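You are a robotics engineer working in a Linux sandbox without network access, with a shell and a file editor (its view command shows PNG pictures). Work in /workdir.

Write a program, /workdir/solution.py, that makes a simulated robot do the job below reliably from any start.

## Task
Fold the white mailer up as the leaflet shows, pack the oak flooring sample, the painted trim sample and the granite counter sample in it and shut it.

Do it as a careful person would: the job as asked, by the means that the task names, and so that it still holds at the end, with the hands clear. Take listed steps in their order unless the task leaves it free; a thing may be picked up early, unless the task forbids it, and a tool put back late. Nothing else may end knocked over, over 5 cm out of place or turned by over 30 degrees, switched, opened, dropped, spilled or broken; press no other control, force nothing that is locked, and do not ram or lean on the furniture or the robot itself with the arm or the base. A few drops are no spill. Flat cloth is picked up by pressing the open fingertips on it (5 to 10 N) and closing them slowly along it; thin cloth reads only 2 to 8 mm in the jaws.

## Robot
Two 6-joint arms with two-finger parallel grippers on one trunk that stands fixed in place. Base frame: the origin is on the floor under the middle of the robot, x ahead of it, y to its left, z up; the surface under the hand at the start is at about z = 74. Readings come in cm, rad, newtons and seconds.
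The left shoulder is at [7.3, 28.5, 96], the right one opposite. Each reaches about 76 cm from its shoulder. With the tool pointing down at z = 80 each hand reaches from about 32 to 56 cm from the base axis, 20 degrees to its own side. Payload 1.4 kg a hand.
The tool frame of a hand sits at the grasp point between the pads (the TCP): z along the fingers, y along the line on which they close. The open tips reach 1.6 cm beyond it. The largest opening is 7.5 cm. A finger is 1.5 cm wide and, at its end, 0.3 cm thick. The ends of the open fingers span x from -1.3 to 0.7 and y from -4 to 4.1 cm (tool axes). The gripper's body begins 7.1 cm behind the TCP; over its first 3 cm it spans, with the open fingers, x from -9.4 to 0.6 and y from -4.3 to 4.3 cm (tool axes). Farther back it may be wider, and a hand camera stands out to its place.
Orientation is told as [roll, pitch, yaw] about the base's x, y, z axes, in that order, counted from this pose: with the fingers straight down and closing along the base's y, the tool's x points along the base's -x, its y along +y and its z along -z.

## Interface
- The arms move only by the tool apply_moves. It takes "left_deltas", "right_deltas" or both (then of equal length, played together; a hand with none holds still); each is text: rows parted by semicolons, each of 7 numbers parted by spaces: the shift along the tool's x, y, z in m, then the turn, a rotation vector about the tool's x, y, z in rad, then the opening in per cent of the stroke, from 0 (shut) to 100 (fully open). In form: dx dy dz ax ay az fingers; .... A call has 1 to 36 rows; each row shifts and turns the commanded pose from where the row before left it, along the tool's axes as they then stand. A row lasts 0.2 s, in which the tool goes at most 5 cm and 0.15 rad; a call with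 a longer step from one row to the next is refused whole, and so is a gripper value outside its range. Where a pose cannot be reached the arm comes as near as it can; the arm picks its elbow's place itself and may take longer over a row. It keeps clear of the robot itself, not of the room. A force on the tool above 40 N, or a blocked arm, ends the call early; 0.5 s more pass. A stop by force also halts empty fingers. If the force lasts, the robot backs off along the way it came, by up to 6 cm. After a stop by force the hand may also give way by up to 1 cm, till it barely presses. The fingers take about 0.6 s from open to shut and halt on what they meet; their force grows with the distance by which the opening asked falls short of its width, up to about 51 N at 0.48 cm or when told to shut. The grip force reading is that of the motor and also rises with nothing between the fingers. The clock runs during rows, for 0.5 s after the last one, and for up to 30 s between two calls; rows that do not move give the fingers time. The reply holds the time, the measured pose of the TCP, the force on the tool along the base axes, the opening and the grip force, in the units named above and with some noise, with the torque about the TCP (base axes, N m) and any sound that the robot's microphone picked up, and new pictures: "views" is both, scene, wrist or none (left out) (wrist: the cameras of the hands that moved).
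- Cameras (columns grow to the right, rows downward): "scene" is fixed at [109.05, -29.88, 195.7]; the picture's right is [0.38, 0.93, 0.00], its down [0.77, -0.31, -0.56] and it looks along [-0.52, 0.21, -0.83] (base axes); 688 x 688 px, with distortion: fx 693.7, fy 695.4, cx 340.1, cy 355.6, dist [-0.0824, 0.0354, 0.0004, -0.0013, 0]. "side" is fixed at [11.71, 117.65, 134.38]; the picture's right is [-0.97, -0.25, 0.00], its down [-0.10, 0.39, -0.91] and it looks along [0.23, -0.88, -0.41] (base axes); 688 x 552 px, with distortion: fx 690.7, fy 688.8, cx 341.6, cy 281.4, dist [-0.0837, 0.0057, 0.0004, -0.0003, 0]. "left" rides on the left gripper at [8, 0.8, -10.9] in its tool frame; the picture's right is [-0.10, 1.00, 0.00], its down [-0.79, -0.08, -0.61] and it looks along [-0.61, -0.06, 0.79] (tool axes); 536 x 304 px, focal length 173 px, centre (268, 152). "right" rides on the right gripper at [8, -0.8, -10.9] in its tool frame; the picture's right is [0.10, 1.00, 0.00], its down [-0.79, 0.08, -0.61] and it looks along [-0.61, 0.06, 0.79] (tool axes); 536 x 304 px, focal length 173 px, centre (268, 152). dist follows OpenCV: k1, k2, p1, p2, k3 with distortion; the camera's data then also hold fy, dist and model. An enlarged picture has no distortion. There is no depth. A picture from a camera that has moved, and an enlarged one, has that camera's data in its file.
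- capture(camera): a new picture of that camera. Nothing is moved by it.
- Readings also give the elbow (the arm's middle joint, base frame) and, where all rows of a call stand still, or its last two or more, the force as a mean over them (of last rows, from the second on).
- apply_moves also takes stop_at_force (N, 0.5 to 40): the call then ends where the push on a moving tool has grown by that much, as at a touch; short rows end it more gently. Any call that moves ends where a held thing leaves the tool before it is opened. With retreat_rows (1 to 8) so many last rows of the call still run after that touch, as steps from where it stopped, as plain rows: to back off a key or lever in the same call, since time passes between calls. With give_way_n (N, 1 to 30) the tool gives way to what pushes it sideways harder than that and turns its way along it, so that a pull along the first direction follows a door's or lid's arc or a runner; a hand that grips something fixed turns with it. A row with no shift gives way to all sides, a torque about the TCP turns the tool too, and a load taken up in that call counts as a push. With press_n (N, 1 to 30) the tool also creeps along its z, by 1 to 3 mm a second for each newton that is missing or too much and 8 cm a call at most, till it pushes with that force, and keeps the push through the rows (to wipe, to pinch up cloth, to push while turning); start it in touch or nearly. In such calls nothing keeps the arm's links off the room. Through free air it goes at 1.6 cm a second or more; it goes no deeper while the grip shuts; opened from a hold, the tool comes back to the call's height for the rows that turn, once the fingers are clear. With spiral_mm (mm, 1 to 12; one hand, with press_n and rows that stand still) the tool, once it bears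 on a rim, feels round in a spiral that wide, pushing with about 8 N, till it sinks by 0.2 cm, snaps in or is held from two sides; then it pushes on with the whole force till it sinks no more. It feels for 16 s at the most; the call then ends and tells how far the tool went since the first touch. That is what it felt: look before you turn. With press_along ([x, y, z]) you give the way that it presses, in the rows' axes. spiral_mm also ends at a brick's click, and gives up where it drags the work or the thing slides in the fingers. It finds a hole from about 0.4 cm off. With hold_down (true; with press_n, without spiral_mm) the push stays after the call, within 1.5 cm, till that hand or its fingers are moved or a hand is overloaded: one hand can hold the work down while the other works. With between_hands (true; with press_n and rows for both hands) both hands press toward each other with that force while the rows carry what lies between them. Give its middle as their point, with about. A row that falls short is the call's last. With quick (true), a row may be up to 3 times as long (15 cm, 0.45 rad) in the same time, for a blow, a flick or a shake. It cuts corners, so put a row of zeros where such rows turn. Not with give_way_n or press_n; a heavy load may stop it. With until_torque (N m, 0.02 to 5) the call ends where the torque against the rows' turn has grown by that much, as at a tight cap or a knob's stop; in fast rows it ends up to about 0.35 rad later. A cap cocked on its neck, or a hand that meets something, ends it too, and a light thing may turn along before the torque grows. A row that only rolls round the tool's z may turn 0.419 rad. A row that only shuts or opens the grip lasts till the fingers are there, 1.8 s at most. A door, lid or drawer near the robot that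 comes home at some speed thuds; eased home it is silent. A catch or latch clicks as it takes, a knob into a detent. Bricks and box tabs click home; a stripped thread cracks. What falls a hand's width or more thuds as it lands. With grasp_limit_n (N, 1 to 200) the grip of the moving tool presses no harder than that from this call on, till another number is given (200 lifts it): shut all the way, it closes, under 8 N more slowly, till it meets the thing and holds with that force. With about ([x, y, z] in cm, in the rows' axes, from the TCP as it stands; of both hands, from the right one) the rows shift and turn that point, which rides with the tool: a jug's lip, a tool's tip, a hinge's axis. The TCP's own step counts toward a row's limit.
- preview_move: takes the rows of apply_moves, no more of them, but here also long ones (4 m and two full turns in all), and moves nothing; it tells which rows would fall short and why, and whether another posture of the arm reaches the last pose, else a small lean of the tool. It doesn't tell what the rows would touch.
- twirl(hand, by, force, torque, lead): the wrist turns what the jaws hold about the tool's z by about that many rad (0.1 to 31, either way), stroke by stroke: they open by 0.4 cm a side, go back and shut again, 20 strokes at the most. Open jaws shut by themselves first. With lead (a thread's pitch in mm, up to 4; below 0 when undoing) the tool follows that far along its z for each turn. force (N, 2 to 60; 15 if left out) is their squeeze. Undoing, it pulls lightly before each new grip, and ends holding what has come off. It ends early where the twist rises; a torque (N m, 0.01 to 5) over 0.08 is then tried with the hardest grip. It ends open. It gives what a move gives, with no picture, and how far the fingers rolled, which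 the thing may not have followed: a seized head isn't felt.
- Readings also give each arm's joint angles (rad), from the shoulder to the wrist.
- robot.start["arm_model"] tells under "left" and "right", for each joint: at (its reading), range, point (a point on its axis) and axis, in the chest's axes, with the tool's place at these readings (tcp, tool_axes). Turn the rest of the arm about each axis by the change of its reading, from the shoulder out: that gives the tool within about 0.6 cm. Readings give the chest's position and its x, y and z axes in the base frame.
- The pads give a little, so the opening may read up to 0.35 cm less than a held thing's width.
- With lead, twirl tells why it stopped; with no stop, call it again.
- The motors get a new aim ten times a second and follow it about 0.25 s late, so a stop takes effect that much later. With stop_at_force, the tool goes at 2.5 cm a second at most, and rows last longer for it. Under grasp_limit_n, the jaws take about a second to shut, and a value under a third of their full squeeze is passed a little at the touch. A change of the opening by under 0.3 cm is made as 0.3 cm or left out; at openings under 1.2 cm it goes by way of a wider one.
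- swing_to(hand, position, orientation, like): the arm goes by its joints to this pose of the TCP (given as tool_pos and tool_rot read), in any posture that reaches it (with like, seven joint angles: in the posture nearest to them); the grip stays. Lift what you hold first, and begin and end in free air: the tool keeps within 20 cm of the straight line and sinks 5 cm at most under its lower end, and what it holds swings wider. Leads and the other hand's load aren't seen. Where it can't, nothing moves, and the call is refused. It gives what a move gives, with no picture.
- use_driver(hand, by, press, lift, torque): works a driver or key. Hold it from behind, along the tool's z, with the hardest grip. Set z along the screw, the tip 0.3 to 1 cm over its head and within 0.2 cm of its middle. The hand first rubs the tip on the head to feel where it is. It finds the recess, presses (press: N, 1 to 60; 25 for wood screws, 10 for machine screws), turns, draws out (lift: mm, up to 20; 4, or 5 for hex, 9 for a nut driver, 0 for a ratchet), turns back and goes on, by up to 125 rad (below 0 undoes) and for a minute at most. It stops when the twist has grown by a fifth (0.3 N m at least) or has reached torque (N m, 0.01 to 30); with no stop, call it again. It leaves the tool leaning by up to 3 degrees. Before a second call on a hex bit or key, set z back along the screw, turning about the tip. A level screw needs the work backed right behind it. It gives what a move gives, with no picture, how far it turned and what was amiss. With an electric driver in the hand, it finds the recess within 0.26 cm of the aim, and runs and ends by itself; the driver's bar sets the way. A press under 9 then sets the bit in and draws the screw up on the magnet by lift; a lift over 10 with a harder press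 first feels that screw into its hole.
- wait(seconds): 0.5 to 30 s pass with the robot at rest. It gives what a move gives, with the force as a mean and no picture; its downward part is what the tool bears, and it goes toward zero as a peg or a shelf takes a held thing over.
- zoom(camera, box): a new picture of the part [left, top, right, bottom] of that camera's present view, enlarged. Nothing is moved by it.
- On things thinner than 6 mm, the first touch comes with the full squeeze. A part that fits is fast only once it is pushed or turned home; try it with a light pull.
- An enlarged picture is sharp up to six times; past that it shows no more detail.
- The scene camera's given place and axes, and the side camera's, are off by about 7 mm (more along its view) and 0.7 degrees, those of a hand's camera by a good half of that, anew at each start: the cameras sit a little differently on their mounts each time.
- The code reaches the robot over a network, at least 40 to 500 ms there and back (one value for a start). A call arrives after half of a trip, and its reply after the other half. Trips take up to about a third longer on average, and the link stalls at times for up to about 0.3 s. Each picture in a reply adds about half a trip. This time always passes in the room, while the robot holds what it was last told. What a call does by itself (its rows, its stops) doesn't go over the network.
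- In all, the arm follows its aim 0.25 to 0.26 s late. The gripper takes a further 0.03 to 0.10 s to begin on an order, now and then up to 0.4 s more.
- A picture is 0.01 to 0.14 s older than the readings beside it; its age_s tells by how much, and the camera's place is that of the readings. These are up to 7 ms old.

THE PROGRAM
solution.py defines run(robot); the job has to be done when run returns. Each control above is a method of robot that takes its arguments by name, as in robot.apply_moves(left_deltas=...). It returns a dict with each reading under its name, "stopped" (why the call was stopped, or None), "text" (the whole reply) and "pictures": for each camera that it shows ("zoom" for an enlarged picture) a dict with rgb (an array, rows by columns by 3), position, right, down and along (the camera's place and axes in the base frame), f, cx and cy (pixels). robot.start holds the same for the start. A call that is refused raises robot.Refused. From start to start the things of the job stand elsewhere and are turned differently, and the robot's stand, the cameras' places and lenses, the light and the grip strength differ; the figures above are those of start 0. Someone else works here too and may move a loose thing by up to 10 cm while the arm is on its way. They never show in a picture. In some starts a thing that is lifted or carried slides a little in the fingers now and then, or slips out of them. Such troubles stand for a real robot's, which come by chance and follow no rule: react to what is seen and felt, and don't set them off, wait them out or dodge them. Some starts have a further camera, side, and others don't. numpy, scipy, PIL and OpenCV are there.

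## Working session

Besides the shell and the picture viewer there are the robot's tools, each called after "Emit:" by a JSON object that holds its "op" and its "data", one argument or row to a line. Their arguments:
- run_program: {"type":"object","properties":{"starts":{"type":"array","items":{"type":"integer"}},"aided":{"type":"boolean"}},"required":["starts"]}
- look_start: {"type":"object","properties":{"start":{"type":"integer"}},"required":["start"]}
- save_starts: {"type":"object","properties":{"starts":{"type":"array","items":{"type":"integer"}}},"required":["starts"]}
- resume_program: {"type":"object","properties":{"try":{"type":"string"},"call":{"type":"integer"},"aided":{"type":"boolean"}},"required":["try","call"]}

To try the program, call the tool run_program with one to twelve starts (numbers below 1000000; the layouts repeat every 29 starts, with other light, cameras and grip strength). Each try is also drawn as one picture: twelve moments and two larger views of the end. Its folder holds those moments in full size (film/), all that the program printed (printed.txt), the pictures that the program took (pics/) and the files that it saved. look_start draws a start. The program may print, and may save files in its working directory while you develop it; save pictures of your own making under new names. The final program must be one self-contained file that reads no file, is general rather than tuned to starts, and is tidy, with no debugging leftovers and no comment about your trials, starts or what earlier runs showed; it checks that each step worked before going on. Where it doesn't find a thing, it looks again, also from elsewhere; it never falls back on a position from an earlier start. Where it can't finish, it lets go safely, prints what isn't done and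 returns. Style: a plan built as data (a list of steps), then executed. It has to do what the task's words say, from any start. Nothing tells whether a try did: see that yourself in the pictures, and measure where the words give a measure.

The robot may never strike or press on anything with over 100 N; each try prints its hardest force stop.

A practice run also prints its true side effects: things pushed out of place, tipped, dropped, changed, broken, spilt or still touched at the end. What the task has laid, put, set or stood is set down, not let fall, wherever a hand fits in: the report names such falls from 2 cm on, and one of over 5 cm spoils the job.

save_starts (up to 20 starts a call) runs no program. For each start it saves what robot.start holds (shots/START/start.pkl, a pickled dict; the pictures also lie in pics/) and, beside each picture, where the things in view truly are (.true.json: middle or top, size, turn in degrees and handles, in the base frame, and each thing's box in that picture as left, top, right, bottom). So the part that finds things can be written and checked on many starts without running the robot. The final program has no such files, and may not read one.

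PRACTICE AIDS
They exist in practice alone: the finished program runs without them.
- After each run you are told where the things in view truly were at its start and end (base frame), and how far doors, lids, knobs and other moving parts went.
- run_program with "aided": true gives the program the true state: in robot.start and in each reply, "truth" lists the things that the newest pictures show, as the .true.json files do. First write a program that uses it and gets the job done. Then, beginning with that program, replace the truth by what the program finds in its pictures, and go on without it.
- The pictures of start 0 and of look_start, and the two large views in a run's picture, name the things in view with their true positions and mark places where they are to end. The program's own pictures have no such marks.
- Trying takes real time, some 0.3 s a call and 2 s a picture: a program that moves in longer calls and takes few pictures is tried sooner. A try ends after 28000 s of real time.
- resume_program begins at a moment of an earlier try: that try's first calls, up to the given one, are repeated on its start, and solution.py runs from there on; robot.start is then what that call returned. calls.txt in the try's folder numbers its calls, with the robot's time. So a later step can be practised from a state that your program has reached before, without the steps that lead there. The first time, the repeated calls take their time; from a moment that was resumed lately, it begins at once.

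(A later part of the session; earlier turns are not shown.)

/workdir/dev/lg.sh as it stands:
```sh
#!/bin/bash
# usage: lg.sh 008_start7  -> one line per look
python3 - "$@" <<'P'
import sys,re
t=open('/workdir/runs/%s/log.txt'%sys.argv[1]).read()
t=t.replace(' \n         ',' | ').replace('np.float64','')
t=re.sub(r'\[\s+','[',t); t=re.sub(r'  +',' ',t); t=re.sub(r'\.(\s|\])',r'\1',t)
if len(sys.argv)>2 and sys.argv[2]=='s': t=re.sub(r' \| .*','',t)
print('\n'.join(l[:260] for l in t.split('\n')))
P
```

Emit:
{"op": "run_program", "data": {
  "starts": [24,9,7,2,13,28,6],
  "aided": true
}}

```text
start 24: the program ran to its end; ended at 134 s after 67 calls; force stops 1, the hardest at 44 N; side effects: none; picture: runs/019_start24/film.png
truly, at the start (base frame, cm): white mailer middle [41.0, 3.7, 74.1], turned -91.0 degrees; oak flooring sample middle [59.3, 35.6, 74.8], turned -178.0 degrees; white mailer inside top [41.4, 3.7, 74.3], turned -91.0 degrees; painted trim sample middle [62.5, -27.6, 74.8], turned 48.0 degrees; granite counter sample middle [37.4, -31.6, 74.8], turned -91.0 degrees; white mailer right front ear middle [32.0, -7.5, 74.1], turned to -0.0 degrees (shut 90.0, open 0.0); white mailer right wall top middle [40.7, -13.0, 74.1], turned to 0.0 degrees (shut 90.0, open 0.0); white mailer right inner wall middle [40.7, -16.9, 74.1], turned to 0.0 degrees (shut 90.0, open 0.0); white mailer right outer wall middle [40.8, -9.2, 74.1], turned to -0.0 degrees (shut 90.0, open 0.0); white mailer front wall middle [32.0, 3.9, 74.1], turned to 0.0 degrees (shut 90.0, open 0.0); white mailer left front ear middle [32.3, 15.3, 74.1], turned to -0.0 degrees (shut 90.0, open 0.0); white mailer right back ear middle [49.6, -7.8, 74.1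], turned to 0.0 degrees (shut 90.0, open 0.0); white mailer left outer wall middle [41.1, 16.6, 74.1], turned to -0.0 degrees (shut 90.0, open 0.0); white mailer left wall top middle [41.2, 20.5, 74.1], turned to 0.0 degrees (shut 90.0, open 0.0); white mailer left inner wall middle [41.2, 24.3, 74.1], turned to 0.0 degrees (shut 90.0, open 0.0); white mailer back wall middle [49.9, 3.6, 74.1], turned to -0.0 degrees (shut 90.0, open 0.0)
truly, at the end (base frame, cm): white mailer middle [37.3, -7.9, 74.2], turned -99.0 degrees; oak flooring sample middle [59.3, 35.6, 74.8], turned -178.0 degrees; white mailer inside top [37.7, -7.9, 74.3], turned -99.0 degrees; painted trim sample middle [62.5, -27.6, 74.8], turned 48.0 degrees; granite counter sample middle [34.9, -39.5, 74.8], turned -97.0 degrees; white mailer right back ear middle [44.1, -20.5, 74.2], turned to 0.9 degrees (shut 90.0, open 0.0); white mailer right outer wall middle [35.2, -20.6, 74.1], turned to -0.0 degrees (shut 90.0, open 0.0); white mailer right wall top middle [34.6, -24.4, 74.2], turned to 0.0 degrees (shut 90.0, open 0.0); white mailer right lid wing middle [53.0, -21.4, 74.2], turned to 0.9 degrees (shut 90.0, open 0.0); white mailer right inner wall middle [33.9, -28.2, 74.2], turned to 0.0 degrees (shut 90.0, open 0.0); white mailer back wall middle [46.1, -9.3, 74.1], turned to -0.0 degrees (shut 90.0, open 0.0); white mailer right front ear middle [26.7, -17.7, 74.2], turned to 1.1 degrees (shut 90.0, open 0.0); white mailer lid middle [54.8, -10.7, 74.2], turned to 0.1 degrees (shut 90.0, open 0.0); white mailer front wall middle [28.5, -6.4, 74.2], turned to 0.8 degrees (shut 90.0, open 0.0); white mailer left back ear middle [47.4, -0.3, 76.6], turned to 88.6 degrees (shut 90.0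, open 0.0); white mailer tuck flap middle [63.1, -12.1, 74.2], turned to 0.3 degrees (shut 90.0, open 0.0)
truly, parts that move: white mailer right front ear turns from 90 (shut) to 0 (open) degrees: -0 at the start, -0 to 1.1 on the way, 1.1 at the end; white mailer right wall top turns from 90 (shut) to 0 (open) degrees: 0 at the start, 0 to 0.1 on the way, 0 at the end; white mailer right inner wall turns from 90 (shut) to 0 (open) degrees: 0 at the start, 0 to 0 on the way, 0 at the end; white mailer right outer wall turns from 90 (shut) to 0 (open) degrees: -0 at the start, -0.3 to 0.4 on the way, -0 at the end; white mailer front wall turns from 90 (shut) to 0 (open) degrees: 0 at the start, 0 to 1.1 on the way, 0.8 at the end; white mailer left front ear turns from 90 (shut) to 0 (open) degrees: -0 at the start, -0 to 1.1 on the way, 1.1 at the end; white mailer right back ear turns from 90 (shut) to 0 (open) degrees: 0 at the start, 0 to 1.2 on the way, 0.9 at the end; white mailer left outer wall turns from 90 (shut) to 0 (open) degrees: -0 at the start, -0 to 18.1 on the way, 4.1 at the end

start 9: the program ran to its end; ended at 128 s after 81 calls; force stops 0; side effects: sample box is still touched; sample box left side is still touched; sample box left roll is still touched; sample box left inner is still touched; picture: runs/019_start9/film.png
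truly, at the start (base frame, cm): white mailer middle [42.3, -3.1, 74.1], turned -82.0 degrees; oak flooring sample middle [51.6, 42.6, 74.8], turned 155.0 degrees; white mailer inside top [42.7, -3.1, 74.3], turned -82.0 degrees; painted trim sample middle [63.4, -22.9, 74.8], turned -78.0 degrees; granite counter sample middle [66.3, -35.2, 74.8], turned -69.0 degrees; white mailer right front ear middle [35.1, -15.6, 74.1], turned to -0.0 degrees (shut 90.0, open 0.0); white mailer right wall top middle [44.5, -19.7, 74.1], turned to 0.0 degrees (shut 90.0, open 0.0); white mailer left front ear middle [32.0, 7.0, 74.1], turned to -0.0 degrees (shut 90.0, open 0.0); white mailer right inner wall middle [45.0, -23.5, 74.1], turned to 0.0 degrees (shut 90.0, open 0.0); white mailer right outer wall middle [44.0, -15.9, 74.1], turned to -0.0 degrees (shut 90.0, open 0.0); white mailer left wall top middle [40.0, 13.5, 74.1], turned to 0.0 degrees (shut 90.0, open 0.0); white mailer left inner wall middle [39.5, 17.3, 74.1], turned to 0.0 degrees (shut 90.0, open 0.0); white mailer left outer wall middle [40.6, 9.7, 74.1], turned to -0.0 degrees (shut 90.0, open 0.0); white mailer front wall middle [33.4, -4.3, 74.1], turned to -0.0 degrees (shut 90.0, open 0.0); white mailer right back ear middle [52.5, -13.2, 74.1], turned to 0.0 degrees (shut 90.0, open 0.0); white mailer left back ear middle [49.5, 9.4, 74.1], turned to 0.0 degrees (shut 90.0, open 0.0)
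truly, at the end (base frame, cm): white mailer middle [43.0, -2.2, 74.1], turned -101.0 degrees; oak flooring sample middle [51.6, 42.6, 74.8], turned 155.0 degrees; white mailer inside top [43.4, -2.3, 74.3], turned -101.0 degrees; painted trim sample middle [63.4, -22.9, 74.8], turned -78.0 degrees; granite counter sample middle [66.3, -35.2, 74.8], turned -69.0 degrees; white mailer front wall middle [34.2, -0.5, 74.2], turned to 0.6 degrees (shut 90.0, open 0.0); white mailer back wall middle [51.7, -4.0, 74.8], turned to 10.7 degrees (shut 90.0, open 0.0); white mailer left outer wall middle [45.5, 10.4, 74.2], turned to 0.0 degrees (shut 90.0, open 0.0); white mailer left back ear middle [53.0, 5.4, 77.1], turned to 79.0 degrees (shut 90.0, open 0.0); white mailer left front ear middle [36.6, 10.7, 74.2], turned to 0.0 degrees (shut 90.0, open 0.0); white mailer right inner wall middle [39.1, -21.8, 77.1], turned to 5.3 degrees (shut 90.0, open 0.0); white mailer right front ear middle [32.1, -11.7, 74.2], turned to 0.0 degrees (shut 90.0, open 0.0); white mailer right wall top middle [39.7, -18.6, 75.1], turned to 21.4 degrees (shut 90.0, open 0.0); white mailer left wall top middle [46.3, 14.2, 74.2], turned to -0.5 degrees (shut 90.0, open 0.0); white mailer right outer wall middle [40.4, -14.9, 74.5], turned to 6.1 degrees (shut 90.0, open 0.0); white mailer right back ear middle [49.3, -12.7, 77.1], turned to 88.7 degrees (shut 90.0, open 0.0)
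truly, parts that move: white mailer right front ear turns from 90 (shut) to 0 (open) degrees: -0 at the start, -0 to -0 on the way, 0 at the end; white mailer right wall top turns from 90 (shut) to 0 (open) degrees: 0 at the start, 0 to 39.1 on the way, 21.4 at the end; white mailer left front ear turns from 90 (shut) to 0 (open) degrees: -0 at the start, -0 to -0 on the way, 0 at the end; white mailer right inner wall turns from 90 (shut) to 0 (open) degrees: 0 at the start, 0 to 14.7 on the way, 5.3 at the end; white mailer right outer wall turns from 90 (shut) to 0 (open) degrees: -0 at the start, -0 to 23.8 on the way, 6.1 at the end; white mailer left wall top turns from 90 (shut) to 0 (open) degrees: 0 at the start, -0.5 to 3.4 on the way, -0.5 at the end; white mailer left inner wall turns from 90 (shut) to 0 (open) degrees: 0 at the start, 0 to 20.3 on the way, 20.3 at the end; white mailer left outer wall turns from 90 (shut) to 0 (open) degrees: -0 at the start, -0 to 0.7 on the way, 0 at the end

start 7: the program ran to its end; ended at 140 s after 81 calls; force stops 1, the hardest at 44 N; side effects: sample box is still touched; picture: runs/019_start7/film.png
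truly, at the start (base frame, cm): white mailer middle [36.2, -7.3, 74.1], turned -95.0 degrees; oak flooring sample middle [52.5, 18.7, 74.8], turned -169.0 degrees; white mailer inside top [36.6, -7.4, 74.3], turned -95.0 degrees; painted trim sample middle [49.7, -33.7, 74.8], turned -134.0 degrees; granite counter sample middle [33.1, -37.6, 74.8], turned 133.0 degrees; white mailer left front ear middle [28.5, 4.8, 74.1], turned to -0.0 degrees (shut 90.0, open 0.0); white mailer front wall middle [27.3, -6.5, 74.1], turned to 0.0 degrees (shut 90.0, open 0.0); white mailer left outer wall middle [37.4, 5.5, 74.1], turned to -0.0 degrees (shut 90.0, open 0.0); white mailer right inner wall middle [34.3, -27.9, 74.1], turned to 0.0 degrees (shut 90.0, open 0.0); white mailer left wall top middle [37.8, 9.4, 74.1], turned to 0.0 degrees (shut 90.0, open 0.0); white mailer right wall top middle [34.6, -24.0, 74.1], turned to 0.0 degrees (shut 90.0, open 0.0); white mailer right outer wall middle [35.0, -20.2, 74.1], turned to -0.0 degrees (shut 90.0, open 0.0); white mailer left inner wall middle [38.2, 13.2, 74.1], turned to 0.0 degrees (shut 90.0, open 0.0); white mailer right back ear middle [43.9, -19.5, 74.1], turned to 0.0 degrees (shut 90.0, open 0.0); white mailer right front ear middle [26.4, -17.8, 74.1], turned to -0.0 degrees (shut 90.0, open 0.0); white mailer left back ear middle [46.1, 3.2, 74.1], turned to 0.0 degrees (shut 90.0, open 0.0)
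truly, at the end (base frame, cm): white mailer middle [35.1, -16.9, 74.1], turned -101.0 degrees; oak flooring sample middle [52.5, 18.7, 74.8], turned -169.0 degrees; white mailer inside top [35.5, -17.0, 74.3], turned -101.0 degrees; painted trim sample middle [46.6, -38.9, 74.8], turned -131.0 degrees; granite counter sample middle [32.1, -43.9, 74.8], turned 179.0 degrees; white mailer left back ear middle [45.6, -9.1, 76.4], turned to 71.5 degrees (shut 90.0, open 0.0); white mailer left outer wall middle [37.6, -4.3, 74.6], turned to 7.1 degrees (shut 90.0, open 0.0); white mailer back wall middle [43.9, -18.7, 74.2], turned to 0.0 degrees (shut 90.0, open 0.0); white mailer left wall top middle [38.4, -0.5, 75.2], turned to 17.0 degrees (shut 90.0, open 0.0); white mailer right outer wall middle [32.5, -29.5, 74.2], turned to 0.0 degrees (shut 90.0, open 0.0); white mailer left inner wall middle [38.8, 1.4, 78.3], turned to 36.6 degrees (shut 90.0, open 0.0); white mailer right wall top middle [31.8, -33.4, 74.2], turned to -0.1 degrees (shut 90.0, open 0.0); white mailer left front ear middle [28.7, -4.0, 74.2], turned to 0.2 degrees (shut 90.0, open 0.0); white mailer right front ear middle [24.2, -26.3, 74.3], turned to 1.3 degrees (shut 90.0, open 0.0); white mailer left lid wing middle [54.6, -9.8, 74.2], turned to 0.3 degrees (shut 90.0, open 0.0); white mailer front wall middle [26.3, -15.1, 74.2], turned to 1.1 degrees (shut 90.0, open 0.0)
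truly, parts that move: white mailer left front ear turns from 90 (shut) to 0 (open) degrees: -0 at the start, -0 to 0.2 on the way, 0.2 at the end; white mailer front wall turns from 90 (shut) to 0 (open) degrees: 0 at the start, 0 to 1.1 on the way, 1.1 at the end; white mailer left outer wall turns from 90 (shut) to 0 (open) degrees: -0 at the start, -0 to 30.3 on the way, 7.1 at the end; white mailer right inner wall turns from 90 (shut) to 0 (open) degrees: 0 at the start, 0 to 0.1 on the way, 0.1 at the end; white mailer left wall top turns from 90 (shut) to 0 (open) degrees: 0 at the start, 0 to 51 on the way, 17 at the end; white mailer right wall top turns from 90 (shut) to 0 (open) degrees: 0 at the start, -0.1 to 0.2 on the way, -0.1 at the end; white mailer right outer wall turns from 90 (shut) to 0 (open) degrees: -0 at the start, -0 to 0.5 on the way, 0 at the end; white mailer left inner wall turns from 90 (shut) to 0 (open) degrees: 0 at the start, 0 to 54.7 on the way, 36.6 at the end

start 2: the program ran to its end; ended at 138 s after 67 calls; force stops 1, the hardest at 44 N; side effects: sample box is still touched; picture: runs/019_start2/film.png
truly, at the start (base frame, cm): white mailer middle [28.7, -6.6, 74.1], turned -86.0 degrees; oak flooring sample middle [36.5, 26.0, 74.8], turned -110.0 degrees; white mailer inside top [29.1, -6.6, 74.3], turned -86.0 degrees; painted trim sample middle [53.7, -32.1, 74.8], turned 125.0 degrees; granite counter sample middle [46.9, -44.0, 74.8], turned -121.0 degrees; white mailer left outer wall middle [27.8, 6.3, 74.1], turned to -0.0 degrees (shut 90.0, open 0.0); white mailer left front ear middle [19.1, 4.2, 74.1], turned to -0.0 degrees (shut 90.0, open 0.0); white mailer left wall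 top middle [27.5, 10.2, 74.1], turned to 0.0 degrees (shut 90.0, open 0.0); white mailer left back ear middle [36.7, 5.4, 74.1], turned to 0.0 degrees (shut 90.0, open 0.0); white mailer front wall middle [19.8, -7.2, 74.1], turned to 0.0 degrees (shut 90.0, open 0.0); white mailer left inner wall middle [27.3, 14.0, 74.1], turned to 0.0 degrees (shut 90.0, open 0.0); white mailer back wall middle [37.6, -6.0, 74.1], turned to -0.0 degrees (shut 90.0, open 0.0); white mailer left lid wing middle [45.6, 5.4, 74.1], turned to 0.0 degrees (shut 90.0, open 0.0); white mailer right inner wall middle [30.1, -27.2, 74.1], turned to 0.0 degrees (shut 90.0, open 0.0); white mailer right wall top middle [29.8, -23.3, 74.1], turned to 0.0 degrees (shut 90.0, open 0.0); white mailer lid middle [46.4, -5.4, 74.1], turned to -0.0 degrees (shut 90.0, open 0.0)
truly, at the end (base frame, cm): white mailer middle [33.0, -19.7, 74.1], turned -94.0 degrees; oak flooring sample middle [36.5, 26.0, 74.8], turned -110.0 degrees; white mailer inside top [33.4, -19.7, 74.3], turned -94.0 degrees; painted trim sample middle [55.5, -42.4, 74.8], turned 112.0 degrees; granite counter sample middle [46.8, -44.4, 74.8], turned -121.0 degrees; white mailer left back ear middle [42.4, -10.4, 76.4], turned to 68.7 degrees (shut 90.0, open 0.0); white mailer back wall middle [41.9, -20.2, 74.2], turned to 0.0 degrees (shut 90.0, open 0.0); white mailer left outer wall middle [33.8, -6.8, 74.6], turned to 7.9 degrees (shut 90.0, open 0.0); white mailer right back ear middle [41.1, -31.6, 74.2], turned to 1.0 degrees (shut 90.0, open 0.0); white mailer right outer wall middle [32.2, -32.5, 74.2], turned to 0.1 degrees (shut 90.0, open 0.0); white mailer left wall top middle [34.0, -3.0, 75.2], turned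 to 3.5 degrees (shut 90.0, open 0.0); white mailer front wall middle [24.1, -19.1, 74.2], turned to 0.8 degrees (shut 90.0, open 0.0); white mailer left front ear middle [24.9, -7.8, 74.2], turned to 0.2 degrees (shut 90.0, open 0.0); white mailer right wall top middle [31.9, -36.4, 74.2], turned to 0.6 degrees (shut 90.0, open 0.0); white mailer left inner wall middle [34.2, -0.3, 77.8], turned to 34.9 degrees (shut 90.0, open 0.0); white mailer right lid wing middle [50.0, -31.6, 74.2], turned to 0.8 degrees (shut 90.0, open 0.0)
truly, parts that move: white mailer left outer wall turns from 90 (shut) to 0 (open) degrees: -0 at the start, -0 to 34.5 on the way, 7.9 at the end; white mailer left front ear turns from 90 (shut) to 0 (open) degrees: -0 at the start, -0 to 0.2 on the way, 0.2 at the end; white mailer left wall top turns from 90 (shut) to 0 (open) degrees: 0 at the start, 0 to 9.8 on the way, 3.5 at the end; white mailer left back ear turns from 90 (shut) to 0 (open) degrees: 0 at the start, 0 to 87.8 on the way, 68.7 at the end; white mailer front wall turns from 90 (shut) to 0 (open) degrees: 0 at the start, 0 to 1.1 on the way, 0.8 at the end; white mailer left inner wall turns from 90 (shut) to 0 (open) degrees: 0 at the start, 0 to 66.5 on the way, 34.9 at the end; white mailer back wall turns from 90 (shut) to 0 (open) degrees: -0 at the start, -1.2 to 0.9 on the way, 0 at the end; white mailer left lid wing turns from 90 (shut) to 0 (open) degrees: 0 at the start, 0 to 0 on the way, 0 at the end

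start 13: the program ran to its end; ended at 96 s after 58 calls; force stops 1, the hardest at 40 N; side effects: sample box is still touched; sample box right back ear is still touched; picture: runs/019_start13/film.png
truly, at the start (base frame, cm): white mailer middle [39.1, -1.0, 74.1], turned -127.0 degrees; oak flooring sample middle [34.0, 29.0, 74.8], turned 166.0 degrees; white mailer inside top [39.4, -1.3, 74.3], turned -127.0 degrees; painted trim sample middle [47.8, -38.5, 74.8], turned 176.0 degrees; granite counter sample middle [30.4, -37.1, 74.8], turned 25.0 degrees; white mailer front wall middle [32.0, 4.4, 74.1], turned to 0.0 degrees (shut 90.0, open 0.0); white mailer right front ear middle [25.2, -4.7, 74.1], turned to -0.0 degrees (shut 90.0, open 0.0); white mailer right back ear middle [39.2, -15.4, 74.1], turned to 0.0 degrees (shut 90.0, open 0.0); white mailer right inner wall middle [26.6, -17.4, 74.1], turned to 0.0 degrees (shut 90.0, open 0.0); white mailer right wall top middle [28.9, -14.3, 74.1], turned to 0.0 degrees (shut 90.0, open 0.0); white mailer right lid wing middle [46.6, -20.4, 74.1], turned to 0.0 degrees (shut 90.0, open 0.0); white mailer right outer wall middle [31.2, -11.3, 74.1], turned to -0.0 degrees (shut 90.0, open 0.0); white mailer left front ear middle [39.0, 13.4, 74.1], turned to -0.0 degrees (shut 90.0, open 0.0); white mailer left outer wall middle [46.9, 9.2, 74.1], turned to -0.0 degrees (shut 90.0, open 0.0); white mailer back wall middle [46.2, -6.5, 74.1], turned to -0.0 degrees (shut 90.0, open 0.0); white mailer lid middle [53.2, -11.8, 74.1], turned to -0.0 degrees (shut 90.0, open 0.0)
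truly, at the end (base frame, cm): white mailer middle [36.7, -2.0, 74.2], turned -92.0 degrees; oak flooring sample middle [34.0, 29.0, 74.8], turned 166.0 degrees; white mailer inside top [37.1, -2.0, 74.3], turned -92.0 degrees; painted trim sample middle [47.8, -38.5, 74.8], turned 176.0 degrees; granite counter sample middle [30.4, -37.1, 74.8], turned 25.0 degrees; white mailer right back ear middle [45.1, -13.6, 74.7], turned to 12.3 degrees (shut 90.0, open 0.0); white mailer front wall middle [27.8, -1.7, 74.2], turned to 0.0 degrees (shut 90.0, open 0.0); white mailer right outer wall middle [36.2, -14.9, 74.2], turned to 0.0 degrees (shut 90.0, open 0.0); white mailer left front ear middle [28.3, 9.7, 74.2], turned to 0.0 degrees (shut 90.0, open 0.0); white mailer back wall middle [45.6, -2.3, 74.1], turned to -0.0 degrees (shut 90.0, open 0.0); white mailer right lid wing middle [54.0, -13.4, 74.2], turned to 0.0 degrees (shut 90.0, open 0.0); white mailer right wall top middle [36.1, -18.8, 74.2], turned to 3.7 degrees (shut 90.0, open 0.0); white mailer right inner wall middle [36.0, -21.9, 76.3], turned to 33.0 degrees (shut 90.0, open 0.0); white mailer lid middle [54.4, -2.6, 74.2], turned to 0.0 degrees (shut 90.0, open 0.0); white mailer right front ear middle [27.5, -13.1, 74.2], turned to 0.0 degrees (shut 90.0, open 0.0); white mailer left outer wall middle [37.1, 10.9, 74.2], turned to 0.0 degrees (shut 90.0, open 0.0)
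truly, parts that move: white mailer front wall turns from 90 (shut) to 0 (open) degrees: 0 at the start, 0 to 0 on the way, 0 at the end; white mailer right front ear turns from 90 (shut) to 0 (open) degrees: -0 at the start, -0 to -0 on the way, 0 at the end; white mailer right back ear turns from 90 (shut) to 0 (open) degrees: 0 at the start, 0 to 18.1 on the way, 12.3 at the end; white mailer right inner wall turns from 90 (shut) to 0 (open) degrees: 0 at the start, 0 to 33 on the way, 33 at the end; white mailer right wall top turns from 90 (shut) to 0 (open) degrees: 0 at the start, 0 to 3.7 on the way, 3.7 at the end; white mailer right lid wing turns from 90 (shut) to 0 (open) degrees: 0 at the start, 0 to 0 on the way, 0 at the end; white mailer right outer wall turns from 90 (shut) to 0 (open) degrees: -0 at the start, -0 to 0.1 on the way, 0 at the end; white mailer left front ear turns from 90 (shut) to 0 (open) degrees: -0 at the start, -0 to -0 on the way, 0 at the end

start 28: the program ran to its end; ended at 254 s after 154 calls; force stops 1, the hardest at 40 N; side effects: sample box right front ear is still touched; sample box right back ear is still touched; picture: runs/019_start28/film.png
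truly, at the start (base frame, cm): white mailer middle [34.7, -6.1, 74.1], turned -115.0 degrees; oak flooring sample middle [43.5, 27.8, 74.8], turned -19.0 degrees; white mailer inside top [35.1, -6.2, 74.3], turned -115.0 degrees; painted trim sample middle [48.1, -52.7, 74.8], turned -165.0 degrees; granite counter sample middle [55.3, -31.8, 74.8], turned 76.0 degrees; white mailer front wall middle [26.6, -2.3, 74.1], turned to 0.0 degrees (shut 90.0, open 0.0); white mailer right back ear middle [37.9, -20.1, 74.1], turned to 0.0 degrees (shut 90.0, open 0.0); white mailer left front ear middle [31.4, 8.0, 74.1], turned to -0.0 degrees (shut 90.0, open 0.0); white mailer right lid wing middle [46.3, -23.3, 74.1], turned to 0.0 degrees (shut 90.0, open 0.0); white mailer right wall top middle [27.7, -21.3, 74.1], turned to 0.0 degrees (shut 90.0, open 0.0); white mailer right outer wall middle [29.3, -17.8, 74.1], turned to -0.0 degrees (shut 90.0, open 0.0); white mailer right inner wall middle [26.1, -24.8, 74.1], turned to 0.0 degrees (shut 90.0, open 0.0); white mailer left outer wall middle [40.1, 5.7, 74.1], turned to -0.0 degrees (shut 90.0, open 0.0); white mailer left wall top middle [41.7, 9.2, 74.1], turned to 0.0 degrees (shut 90.0, open 0.0); white mailer right front ear middle [21.9, -12.7, 74.1], turned to -0.0 degrees (shut 90.0, open 0.0); white mailer back wall middle [42.8, -9.8, 74.1], turned to -0.0 degrees (shut 90.0, open 0.0)
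truly, at the end (base frame, cm): white mailer middle [37.9, -6.6, 74.6], turned -92.0 degrees; oak flooring sample middle [43.5, 27.8, 74.8], turned -19.0 degrees; white mailer inside top [38.3, -6.6, 74.8], turned -92.0 degrees; painted trim sample middle [48.1, -52.7, 74.8], turned -165.0 degrees; granite counter sample middle [55.3, -31.8, 74.8], turned 76.0 degrees; white mailer right back ear middle [41.7, -15.9, 78.9], turned to 88.0 degrees (shut 90.0, open 0.0); white mailer right outer wall middle [37.4, -19.4, 75.3], turned to 11.9 degrees (shut 90.0, open 0.0); white mailer right wall top middle [37.2, -23.2, 76.1], turned to 2.2 degrees (shut 90.0, open 0.0); white mailer right lid wing middle [46.7, -17.8, 86.7], turned to 0.3 degrees (shut 90.0, open 0.0); white mailer back wall middle [44.4, -6.9, 78.4], turned to 68.0 degrees (shut 90.0, open 0.0); white mailer right inner wall middle [36.9, -26.5, 78.1], turned to 19.3 degrees (shut 90.0, open 0.0); white mailer lid middle [47.1, -7.0, 86.7], turned to 0.0 degrees (shut 90.0, open 0.0); white mailer left inner wall middle [38.6, 13.8, 75.7], turned to 4.8 degrees (shut 90.0, open 0.0); white mailer right front ear middle [28.7, -17.7, 74.2], turned to 0.1 degrees (shut 90.0, open 0.0); white mailer left wall top middle [38.6, 10.1, 74.7], turned to 10.3 degrees (shut 90.0, open 0.0); white mailer front wall middle [29.0, -6.3, 74.2], turned to 3.7 degrees (shut 90.0, open 0.0)
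truly, parts that move: white mailer front wall turns from 90 (shut) to 0 (open) degrees: 0 at the start, -0.4 to 3.7 on the way, 3.7 at the end; white mailer right back ear turns from 90 (shut) to 0 (open) degrees: 0 at the start, 0 to 90.3 on the way, 88 at the end; white mailer left front ear turns from 90 (shut) to 0 (open) degrees: -0 at the start, -0 to 0.5 on the way, 0.5 at the end; white mailer right lid wing turns from 90 (shut) to 0 (open) degrees: 0 at the start, 0 to 0.3 on the way, 0.3 at the end; white mailer right wall top turns from 90 (shut) to 0 (open) degrees: 0 at the start, -0.9 to 10.6 on the way, 2.2 at the end; white mailer right outer wall turns from 90 (shut) to 0 (open) degrees: -0 at the start, -0 to 31.1 on the way, 11.9 at the end; white mailer right inner wall turns from 90 (shut) to 0 (open) degrees: 0 at the start, -0.3 to 34 on the way, 19.3 at the end; white mailer left outer wall turns from 90 (shut) to 0 (open) degrees: -0 at the start, -0 to 1.6 on the way, 0.2 at the end

start 6: the program ran to its end; ended at 133 s after 74 calls; force stops 0; side effects: sample box is still touched; sample box left inner is still touched; picture: runs/019_start6/film.png
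truly, at the start (base frame, cm): white mailer middle [46.6, -1.5, 74.1], turned -125.0 degrees; oak flooring sample middle [53.6, 33.5, 74.8], turned -72.0 degrees; white mailer inside top [46.9, -1.7, 74.3], turned -125.0 degrees; painted trim sample middle [53.8, -38.3, 74.8], turned 93.0 degrees; granite counter sample middle [33.0, -34.3, 74.8], turned -163.0 degrees; white mailer front wall middle [39.3, 3.6, 74.1], turned to 0.0 degrees (shut 90.0, open 0.0); white mailer right inner wall middle [34.9, -18.4, 74.1], turned to 0.0 degrees (shut 90.0, open 0.0); white mailer right front ear middle [32.9, -5.8, 74.1], turned to -0.0 degrees (shut 90.0, open 0.0); white mailer left front ear middle [45.9, 12.9, 74.1], turned to -0.0 degrees (shut 90.0, open 0.0); white mailer right wall top middle [37.0, -15.3, 74.1], turned to 0.0 degrees (shut 90.0, open 0.0); white mailer right outer wall middle [39.3, -12.1, 74.1], turned to -0.0 degrees (shut 90.0, open 0.0); white mailer right back ear middle [47.4, -15.9, 74.1], turned to 0.0 degrees (shut 90.0, open 0.0); white mailer left outer wall middle [54.0, 9.1, 74.1], turned to -0.0 degrees (shut 90.0, open 0.0); white mailer left wall top middle [56.2, 12.3, 74.1], turned to 0.0 degrees (shut 90.0, open 0.0); white mailer back wall middle [54.0, -6.6, 74.1], turned to -0.0 degrees (shut 90.0, open 0.0); white mailer right lid wing middle [55.0, -20.5, 74.1], turned to 0.0 degrees (shut 90.0, open 0.0)
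truly, at the end (base frame, cm): white mailer middle [40.9, -4.2, 74.2], turned -96.0 degrees; oak flooring sample middle [53.6, 33.5, 74.8], turned -72.0 degrees; white mailer inside top [41.3, -4.3, 74.3], turned -96.0 degrees; painted trim sample middle [53.8, -38.3, 74.8], turned 93.0 degrees; granite counter sample middle [33.0, -34.3, 74.8], turned -163.0 degrees; white mailer back wall middle [49.8, -5.2, 74.8], turned to 10.7 degrees (shut 90.0, open 0.0); white mailer left outer wall middle [42.2, 8.6, 74.2], turned to 0.0 degrees (shut 90.0, open 0.0); white mailer front wall middle [32.0, -3.3, 74.2], turned to 0.1 degrees (shut 90.0, open 0.0); white mailer left back ear middle [50.7, 6.1, 75.4], turned to 15.6 degrees (shut 90.0, open 0.0); white mailer right front ear middle [31.0, -14.7, 74.2], turned to 0.1 degrees (shut 90.0, open 0.0); white mailer left front ear middle [33.3, 8.0, 74.2], turned to 0.2 degrees (shut 90.0, open 0.0); white mailer left wall top middle [42.6, 12.5, 74.2], turned to -0.7 degrees (shut 90.0, open 0.0); white mailer right inner wall middle [38.8, -24.3, 76.0], turned to 6.3 degrees (shut 90.0, open 0.0); white mailer right back ear middle [48.2, -14.1, 77.1], turned to 88.4 degrees (shut 90.0, open 0.0); white mailer right wall top middle [39.2, -20.9, 74.3], turned to 21.7 degrees (shut 90.0, open 0.0); white mailer right outer wall middle [39.6, -17.1, 74.2], turned to 0.0 degrees (shut 90.0, open 0.0)
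truly, parts that move: white mailer front wall turns from 90 (shut) to 0 (open) degrees: 0 at the start, -0.1 to 0.2 on the way, 0.1 at the end; white mailer right inner wall turns from 90 (shut) to 0 (open) degrees: 0 at the start, 0 to 6.3 on the way, 6.3 at the end; white mailer right front ear turns from 90 (shut) to 0 (open) degrees: -0 at the start, -0 to 0.1 on the way, 0.1 at the end; white mailer left front ear turns from 90 (shut) to 0 (open) degrees: -0 at the start, -0 to 0.2 on the way, 0.2 at the end; white mailer right wall top turns from 90 (shut) to 0 (open) degrees: 0 at the start, 0 to 22 on the way, 21.7 at the end; white mailer right outer wall turns from 90 (shut) to 0 (open) degrees: -0 at the start, -0 to 1.5 on the way, 0 at the end; white mailer right back ear turns from 90 (shut) to 0 (open) degrees: 0 at the start, 0 to 91.1 on the way, 88.4 at the end; white mailer left outer wall turns from 90 (shut) to 0 (open) degrees: -0 at the start, -0 to 0.6 on the way, 0 at the end
```

```bash
cd /workdir; dev/lg.sh 019_start28 s | head -150
```

```text
start 28 [34.7 -6.1 -25 ]
== slide_to [array([36., -6., 0])] call 0
0 slid t8 [33.3 -5.6 -17 ] tilt 0
== slide_to [array([36., -6., 0])] call 5
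1 slid t15 [33.5 -5.5 -13 ] tilt 0
== slide_to [array([36., -6., 0])] call 10
2 slid t22 [33.6 -5.8 -11 ] tilt 0
== slide_to [array([36., -6., 0])] call 15
3 slid t28 [33.8 -5.8 -9 ] tilt 0
== lift_back_ear [1] call 20
 pre [-0.05 -0.98 0.1 ] F [-2 7 3]
4 ear lifted t42 [33.8 -5.8 -9 ] tilt 0 lbe=2
== lift_back_ear [1] call 27
 pre [-0.27 -1.04 -0.1 ] F [-4 7 4]
5 ear lifted t53 [33.8 -5.9 -9 ] tilt 0 lbe=37
== fold_back_ear [1] call 33
6 ear folded t61 [33.8 -5.9 -9 ] tilt 0 lbe=90
== lift_inner_wall [1] call 38
 pre [0.02 -0.3 -0.04] F [6 5 3]
7 inner lifted t73 [33.8 -5.9 -9 ] tilt 0
== lift_inner_wall [1] call 44
 pre [0.06 -0.57 -0.04] F [-2 7 1]
8 inner lifted t85 [33.8 -5.9 -9 ] tilt 0 lwt=26 liw=6
== lift_back_ear [-1] call 50
 pre [0.1 -0.14 -0.01] F [-3 9 5]
9 ear lifted t99 [33.9 -5.9 -8 ] tilt 0 lbe=86 rbe=24
== fold_back_ear [-1] call 57
10 ear folded t108 [33.9 -5.9 -8 ] tilt 0 rbe=86
== lift_inner_wall [-1] call 62
 pre [-0.11 0.09 -0 ] F [2 8 2]
11 inner lifted t120 [33.9 -5.9 -8 ] tilt 0
== lift_inner_wall [-1] call 68
 pre [-0.01 -0.29 0.07] F [4 7 4]
12 inner lifted t132 [33.9 -5.8 -8 ] tilt 0
== lift_inner_wall [-1] call 74
 pre [-0.11 -0.24 0.05] F [-1 7 4]
13 inner lifted t143 [33.9 -5.7 -8 ] tilt 0 riw=16
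== lift_inner_wall [-1] call 80
14 inner lifted t152 [33.9 -5.7 -8 ] tilt 0 row=31 rwt=11 riw=34
== rock_back [] call 86
15 over ear t154 [34.1 -5.9 -7 ] tilt 0 row=10 rwt=2
16 rocked t168 [33.3 -5.8 -7 ] tilt 17 bw=15 lid=2 rbe=90 riw=19
== take_front_wall [] call 96
17 straddled t171 [33.3 -5.7 -7 ] tilt 6 fw=3 bw=3
18 front gripped t174 [34.7 -5.6 -8 ] tilt 7 fw=-0 bw=7 lid=0
== fold_front_wall [] call 102
19 right off t182 [34.9 -5.6 -8 ] tilt 7 bw=8
 IK left [-0.54 1.61 0.4 1.74 1.16 1.07] -0.21
20 front over t190 [42.1 -7.7 -1 ] tilt 0 bw=4 lbe=124 lwt=-0 liw=0 rbe=85
21 front folded t194 [41.8 -7.4 -1 ] tilt 0 bw=8 lbe=90 lwt=10 liw=5
== fold_front_ear [-1] call 111
22 front ear t202 [41.8 -7.4 -1 ] tilt 0
== hold_front_wall [-1] call 116
23 wall held t208 [41.8 -7.4 -1 ] tilt 0
== release_front_wall [1] call 119
24 released t211 [41.8 -7.4 -1 ] tilt 0
== fold_front_ear [1] call 123
25 front ear t220 [41.8 -7.4 -1 ] tilt 0
== raise_back_wall [] call 128
26 over ear t225 [41.8 -7.4 -1 ] tilt 0
27 back half t231 [41.6 -9.2 -1 ] tilt 8 lbe=76
28 released t234 [41.6 -9.2 -1 ] tilt 1
29 over ear t239 [41.6 -9.2 -1 ] tilt 1
30 both t243 [41.5 -9.1 -1 ] tilt 2 rbe=90
31 carried t244 [38.6 -6.8 -1 ] tilt 1
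32 left off t249 [38.6 -6.8 -1 ] tilt 1 lbe=90
 IK right [0.64 0.9 2.72 -1.82 0.65 0.14] -0.29
 call 153 right hand out of reach, approached as far as the arm can: row 12 (row 12: the arm would meet the robot's body; short by 3.1 cm and 0.087 rad)|stops so far: 1, the hardest at 40 N|stopped in row 13 (right hand): the force on the t
TROUBLE stopped in row 13 (right hand): the force on the tool passed its limit at 40 N (the readings are from after the stop); the commanded pose is now the measured one
 left [1.6 24.2 12.25] [0.5 -0.1 -0.8] [0.04 0.46 1.93 0.56 0.84 -0.11]
 right [4.09 9.08 4.65] [-1.7 -1.9 4.4] [0.6 0.63 2.71 -1.35 0.56 0.23]
33 TROUBLE t253 [37.9 -6.6 -2 ] tilt 4 fw=4 bw=68 rbe=88 row=12
```

```bash
cd /workdir; for s in 24 9 7; do dev/lg.sh 019_start$s s | cut -c1-200; done
```

```text
start 24 [41 3.7 -1 ]
== slide_to [array([37., 1., 0])] call 0
0 slid t8 [38.3 1.8 0 ] tilt 0
== slide_to [array([37., 1., 0])] call 5
1 slid t15 [37 1 1] tilt 0
== lift_back_ear [1] call 10
 pre [-0.2 -0.36 0.12] F [3 8 4]
2 ear lifted t30 [37 1 1] tilt 0 lbe=10
== lift_back_ear [1] call 17
3 ear lifted t40 [37 1 1] tilt 0 lbe=38
== fold_back_ear [1] call 23
4 ear folded t50 [37.1 1 0 ] tilt 0 lbe=89
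== lift_inner_wall [1] call 28
 pre [-0.3 0.04 -0.03] F [-2 8 4]
5 inner lifted t63 [37.1 1 0 ] tilt 0
== lift_inner_wall [1] call 34
 pre [-0.28 -0.29 0.05] F [-3 8 5]
6 inner lifted t76 [37.1 1 0 ] tilt 0
== lift_inner_wall [1] call 40
 pre [-0.07 -0.27 0.09] F [-1 8 4]
7 inner lifted t89 [37.1 1 0 ] tilt 0 lwt=2 liw=10
== lift_inner_wall [1] call 46
8 inner lifted t99 [37.1 1 0 ] tilt 0 low=18 lwt=14 liw=54
== lift_back_ear [-1] call 52
 call 54 stops so far: 1, the hardest at 44 N|stopped in row 4 (left hand): the force on the tool passed its limit at 44 N (the readings are from after the stop); the commanded pose is now the measure
TROUBLE stopped in row 4 (left hand): the force on the tool passed its limit at 44 N (the readings are from after the stop); the commanded pose is now the measured one
 left [3.71 6.44 6.63] [0.1 0.5 2.8] [-0.43 0.68 1.57 0.74 0.25 -0.3 ]
 right [8.48 12.48 2.83] [-0.5 0.4 -0.4] [0.33 0.91 1.31 0.85 -0.17 0.35]
9 TROUBLE t106 [37.1 -10.9 -15 ] tilt 1 bw=2 lid=2 low=2 lwt=9 liw=65
 call 56 stops so far: 1, the hardest at 44 N
 call 57 stops so far: 1, the hardest at 44 N
== lift_back_ear [-1] call 57
 call 58 stops so far: 1, the hardest at 44 N
 call 59 stops so far: 1, the hardest at 44 N
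 call 60 stops so far: 1, the hardest at 44 N
 pre [0.08 -3.17 0.34] F [2 1 -0]
 call 61 stops so far: 1, the hardest at 44 N
10 ear lifted t127 [37.3 -7.9 -9 ] tilt 0 bw=-0 lid=0 low=4 lwt=6
== lift_back_ear [-1] call 64
 call 65 left hand out of reach, approached as far as the arm can: row 8 (row 8: the arm can't take that pose from this posture; short by 0.7 cm and 0.0 rad)|stops so far: 1, the hardest at 44 N
TROUBLE the left hand fell short
 left [7.31 0.89 17.36] [-2.5 2.8 -0.6] [-0.66 1.14 0.32 1.33 0.31 -0.26]
 right [7.29 12.37 3.18] [-0.1 -0.2 1 ] [0.07 0.69 1.72 0.65 -0.29 0.24]
11 TROUBLE t131 [37.3 -7.9 -9 ] tilt 0
 IK left [-0.64 1.13 0.24 1.43 0.32 -0.24] -0.06
 call 67 left hand out of reach, approached as far as the arm can: row 3 (row 3: the arm can't take that pose from this posture; short by 2.2 cm and 0.052 rad)|stops so far: 1, the hardest at 44 N
TROUBLE again the left hand fell short

start 9 [42.3 -3.1 8 ]
== slide_to [array([39., -2., 0])] call 0
0 slid t7 [39.9 -2.3 3 ] tilt 0
== slide_to [array([39., -2., 0])] call 5
1 slid t13 [39.1 -1.9 0 ] tilt 0
== lift_back_ear [1] call 10
 pre [-0.2 -0.09 0.08] F [-3 9 4]
2 ear lifted t26 [39.1 -1.9 0 ] tilt 0 lbe=36
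== fold_back_ear [1] call 17
3 ear folded t34 [39.1 -1.9 0 ] tilt 0 lbe=89
== lift_inner_wall [1] call 22
 pre [0.02 0.18 -0.02] F [-1 9 4]
4 inner lifted t45 [39.1 -1.9 0 ] tilt 0 lwt=3 liw=20
== lift_back_ear [-1] call 28
 pre [-0.07 -0.71 0.07] F [7 6 1]
5 ear lifted t59 [39.1 -1.9 0 ] tilt 0 rbe=14
== lift_back_ear [-1] call 35
6 ear lifted t66 [39.1 -1.9 0 ] tilt 0 rbe=35
== fold_back_ear [-1] call 41
7 ear folded t75 [39.1 -1.9 0 ] tilt 0 rbe=90
== lift_inner_wall [-1] call 46
 pre [-0.12 -0.12 -0.08] F [-1 8 2]
8 inner lifted t86 [39.1 -1.9 0 ] tilt 0
== lift_inner_wall [-1] call 52
 pre [-0.28 -0.3 -0.24] F [4 6 2]
9 inner lifted t97 [39.1 -1.9 0 ] tilt 0 row=24 rwt=39 riw=15
== rock_back [] call 58
10 over ear t100 [39.1 -1.9 0 ] tilt 0 row=5 rwt=21
11 rocked t113 [39.5 -1.8 -3 ] tilt 16 bw=16 riw=5
== take_front_wall [] call 68
12 straddled t115 [39.5 -1.8 -3 ] tilt 11 bw=11
13 front gripped t118 [40.3 -1.7 -5 ] tilt 10
== fold_front_wall [] call 74
14 right off t125 [40.4 -1.6 -5 ] tilt 10
 IK left [-0.42 1.65 0.24 1.84 1.09 1.15] -0.31
 call 80 left hand out of reach, approached as far as the arm can: row 11 (row 11: joint 4 at its end (1 is at the shoulder); short by 0.4 cm and 0.0 rad)
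TROUBLE the left hand fell short
 left [-0.31 1.49 0.01] [-1.9 0.9 6 ] [-0.41 1.66 0.24 1.66 1.05 1.12]
 right [-8.12 16.01 10.26] [0.8 0.4 0 ] [0.19 0.17 2.21 0.75 -0.69 -1.36]
15 TROUBLE t128 [43 -2.2 -11 ] tilt 0 lbe=79 lwt=-0

start 7 [36.2 -7.3 -5 ]
== slide_to [array([36., -7., 0])] call 0
0 slid t7 [35.6 -6.9 -3 ] tilt 0
== lift_back_ear [1] call 5
 pre [-0.23 -0.85 0.09] F [-3 8 2]
1 ear lifted t20 [35.6 -6.9 -3 ] tilt 0 lbe=10
== lift_back_ear [1] call 12
2 ear lifted t27 [35.6 -6.9 -3 ] tilt 0 lbe=33
== fold_back_ear [1] call 18
3 ear folded t35 [35.7 -6.9 -3 ] tilt 0 lbe=91
== lift_inner_wall [1] call 23
 pre [0.09 -0.29 -0.05] F [-1 8 3]
4 inner lifted t46 [35.7 -7 -3 ] tilt 0 lwt=11 liw=5
== lift_inner_wall [1] call 29
5 inner lifted t54 [35.7 -7 -3 ] tilt 0 low=30 lwt=28 liw=16
== lift_back_ear [-1] call 35
 call 37 stops so far: 1, the hardest at 44 N|stopped in row 6 (left hand): the force on the tool passed its limit at 44 N (the readings are from after the stop); the commanded pose is now the measure
TROUBLE stopped in row 6 (left hand): the force on the tool passed its limit at 44 N (the readings are from after the stop); the commanded pose is now the measured one
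 left [3.44 6.86 5.11] [0.5 0.5 1.2] [-0.6 0.84 1.35 0.8 0.24 -0.4 ]
 right [8.33 12.41 2.72] [0.5 0.7 -0.3] [0.16 0.76 1.59 0.74 -0.18 0.21]
6 TROUBLE t59 [34.7 -17.2 -11 ] tilt 2 bw=2 low=0 lwt=20 liw=55
 call 39 stops so far: 1, the hardest at 44 N
 call 40 stops so far: 1, the hardest at 44 N
== lift_back_ear [-1] call 40
 IK left [-0.79 1.33 0.24 1.38 0.2 -0.43] -0.00
 call 41 stops so far: 1, the hardest at 44 N
 call 42 stops so far: 2, the hardest at 44 N|stopped in row 6 (left hand): the arm was blocked (hand on something outside); the commanded pose is now the measured one
TROUBLE stopped in row 6 (left hand): the arm was blocked (hand on something outside); the commanded pose is now the measured one
 left [2.98 5.57 0.71] [-4.3 4.9 0.9] [-0.79 1.37 0.5 1.1 0.26 -0.44]
 right [7.82 12.25 3.07] [-0.1 0.2 -0.7] [-0.16 0.64 1.82 0.68 -0.26 0.02]
7 TROUBLE t70 [34.8 -17.5 -11 ] tilt 0 bw=-0 lbe=84 low=7 lwt=17 liw=37
 call 44 stops so far: 2, the hardest at 44 N
 call 45 stops so far: 2, the hardest at 44 N
== lift_back_ear [-1] call 45
 call 46 stops so far: 2, the hardest at 44 N
 call 47 stops so far: 2, the hardest at 44 N
 call 48 stops so far: 2, the hardest at 44 N
 pre [-0.15 -0.81 0.01] F [1 6 4]
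 call 49 stops so far: 2, the hardest at 44 N
8 ear lifted t85 [35.1 -16.9 -11 ] tilt 0 lbe=71 rbe=24
== fold_back_ear [-1] call 52
 call 53 stops so far: 2, the hardest at 44 N
 call 54 stops so far: 2, the hardest at 44 N
9 ear folded t93 [35.1 -16.9 -11 ] tilt 0 rbe=86
== lift_inner_wall [-1] call 57
 call 58 stops so far: 2, the hardest at 44 N
 call 59 stops so far: 2, the hardest at 44 N
 pre [-0.81 -2.27 0.34] F [-1 2 6]
 call 60 stops so far: 2, the hardest at 44 N
10 inner lifted t104 [35.1 -16.9 -11 ] tilt 0
== lift_inner_wall [-1] call 63
 call 64 stops so far: 2, the hardest at 44 N
 call 65 stops so far: 2, the hardest at 44 N
 pre [-0.84 -2.94 0.51] F [0 -0 3]
 call 66 stops so far: 2, the hardest at 44 N
11 inner lifted t116 [35.1 -16.9 -11 ] tilt 0
== lift_inner_wall [-1] call 69
 call 70 stops so far: 2, the hardest at 44 N
 call 71 stops so far: 2, the hardest at 44 N
 pre [-0.78 -2.43 0.68] F [-2 1 3]
 call 72 stops so far: 2, the hardest at 44 N
12 inner lifted t128 [35.1 -16.9 -11 ] tilt 0
== lift_inner_wall [-1] call 75
 call 76 stops so far: 2, the hardest at 44 N
 call 77 stops so far: 2, the hardest at 44 N
 pre [-1.01 -2.62 0.57] F [1 2 4]
 call 78 stops so far: 2, the hardest at 44 N
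13 inner lifted t140 [35.1 -16.9 -11 ] tilt 0
GAVE UP
```

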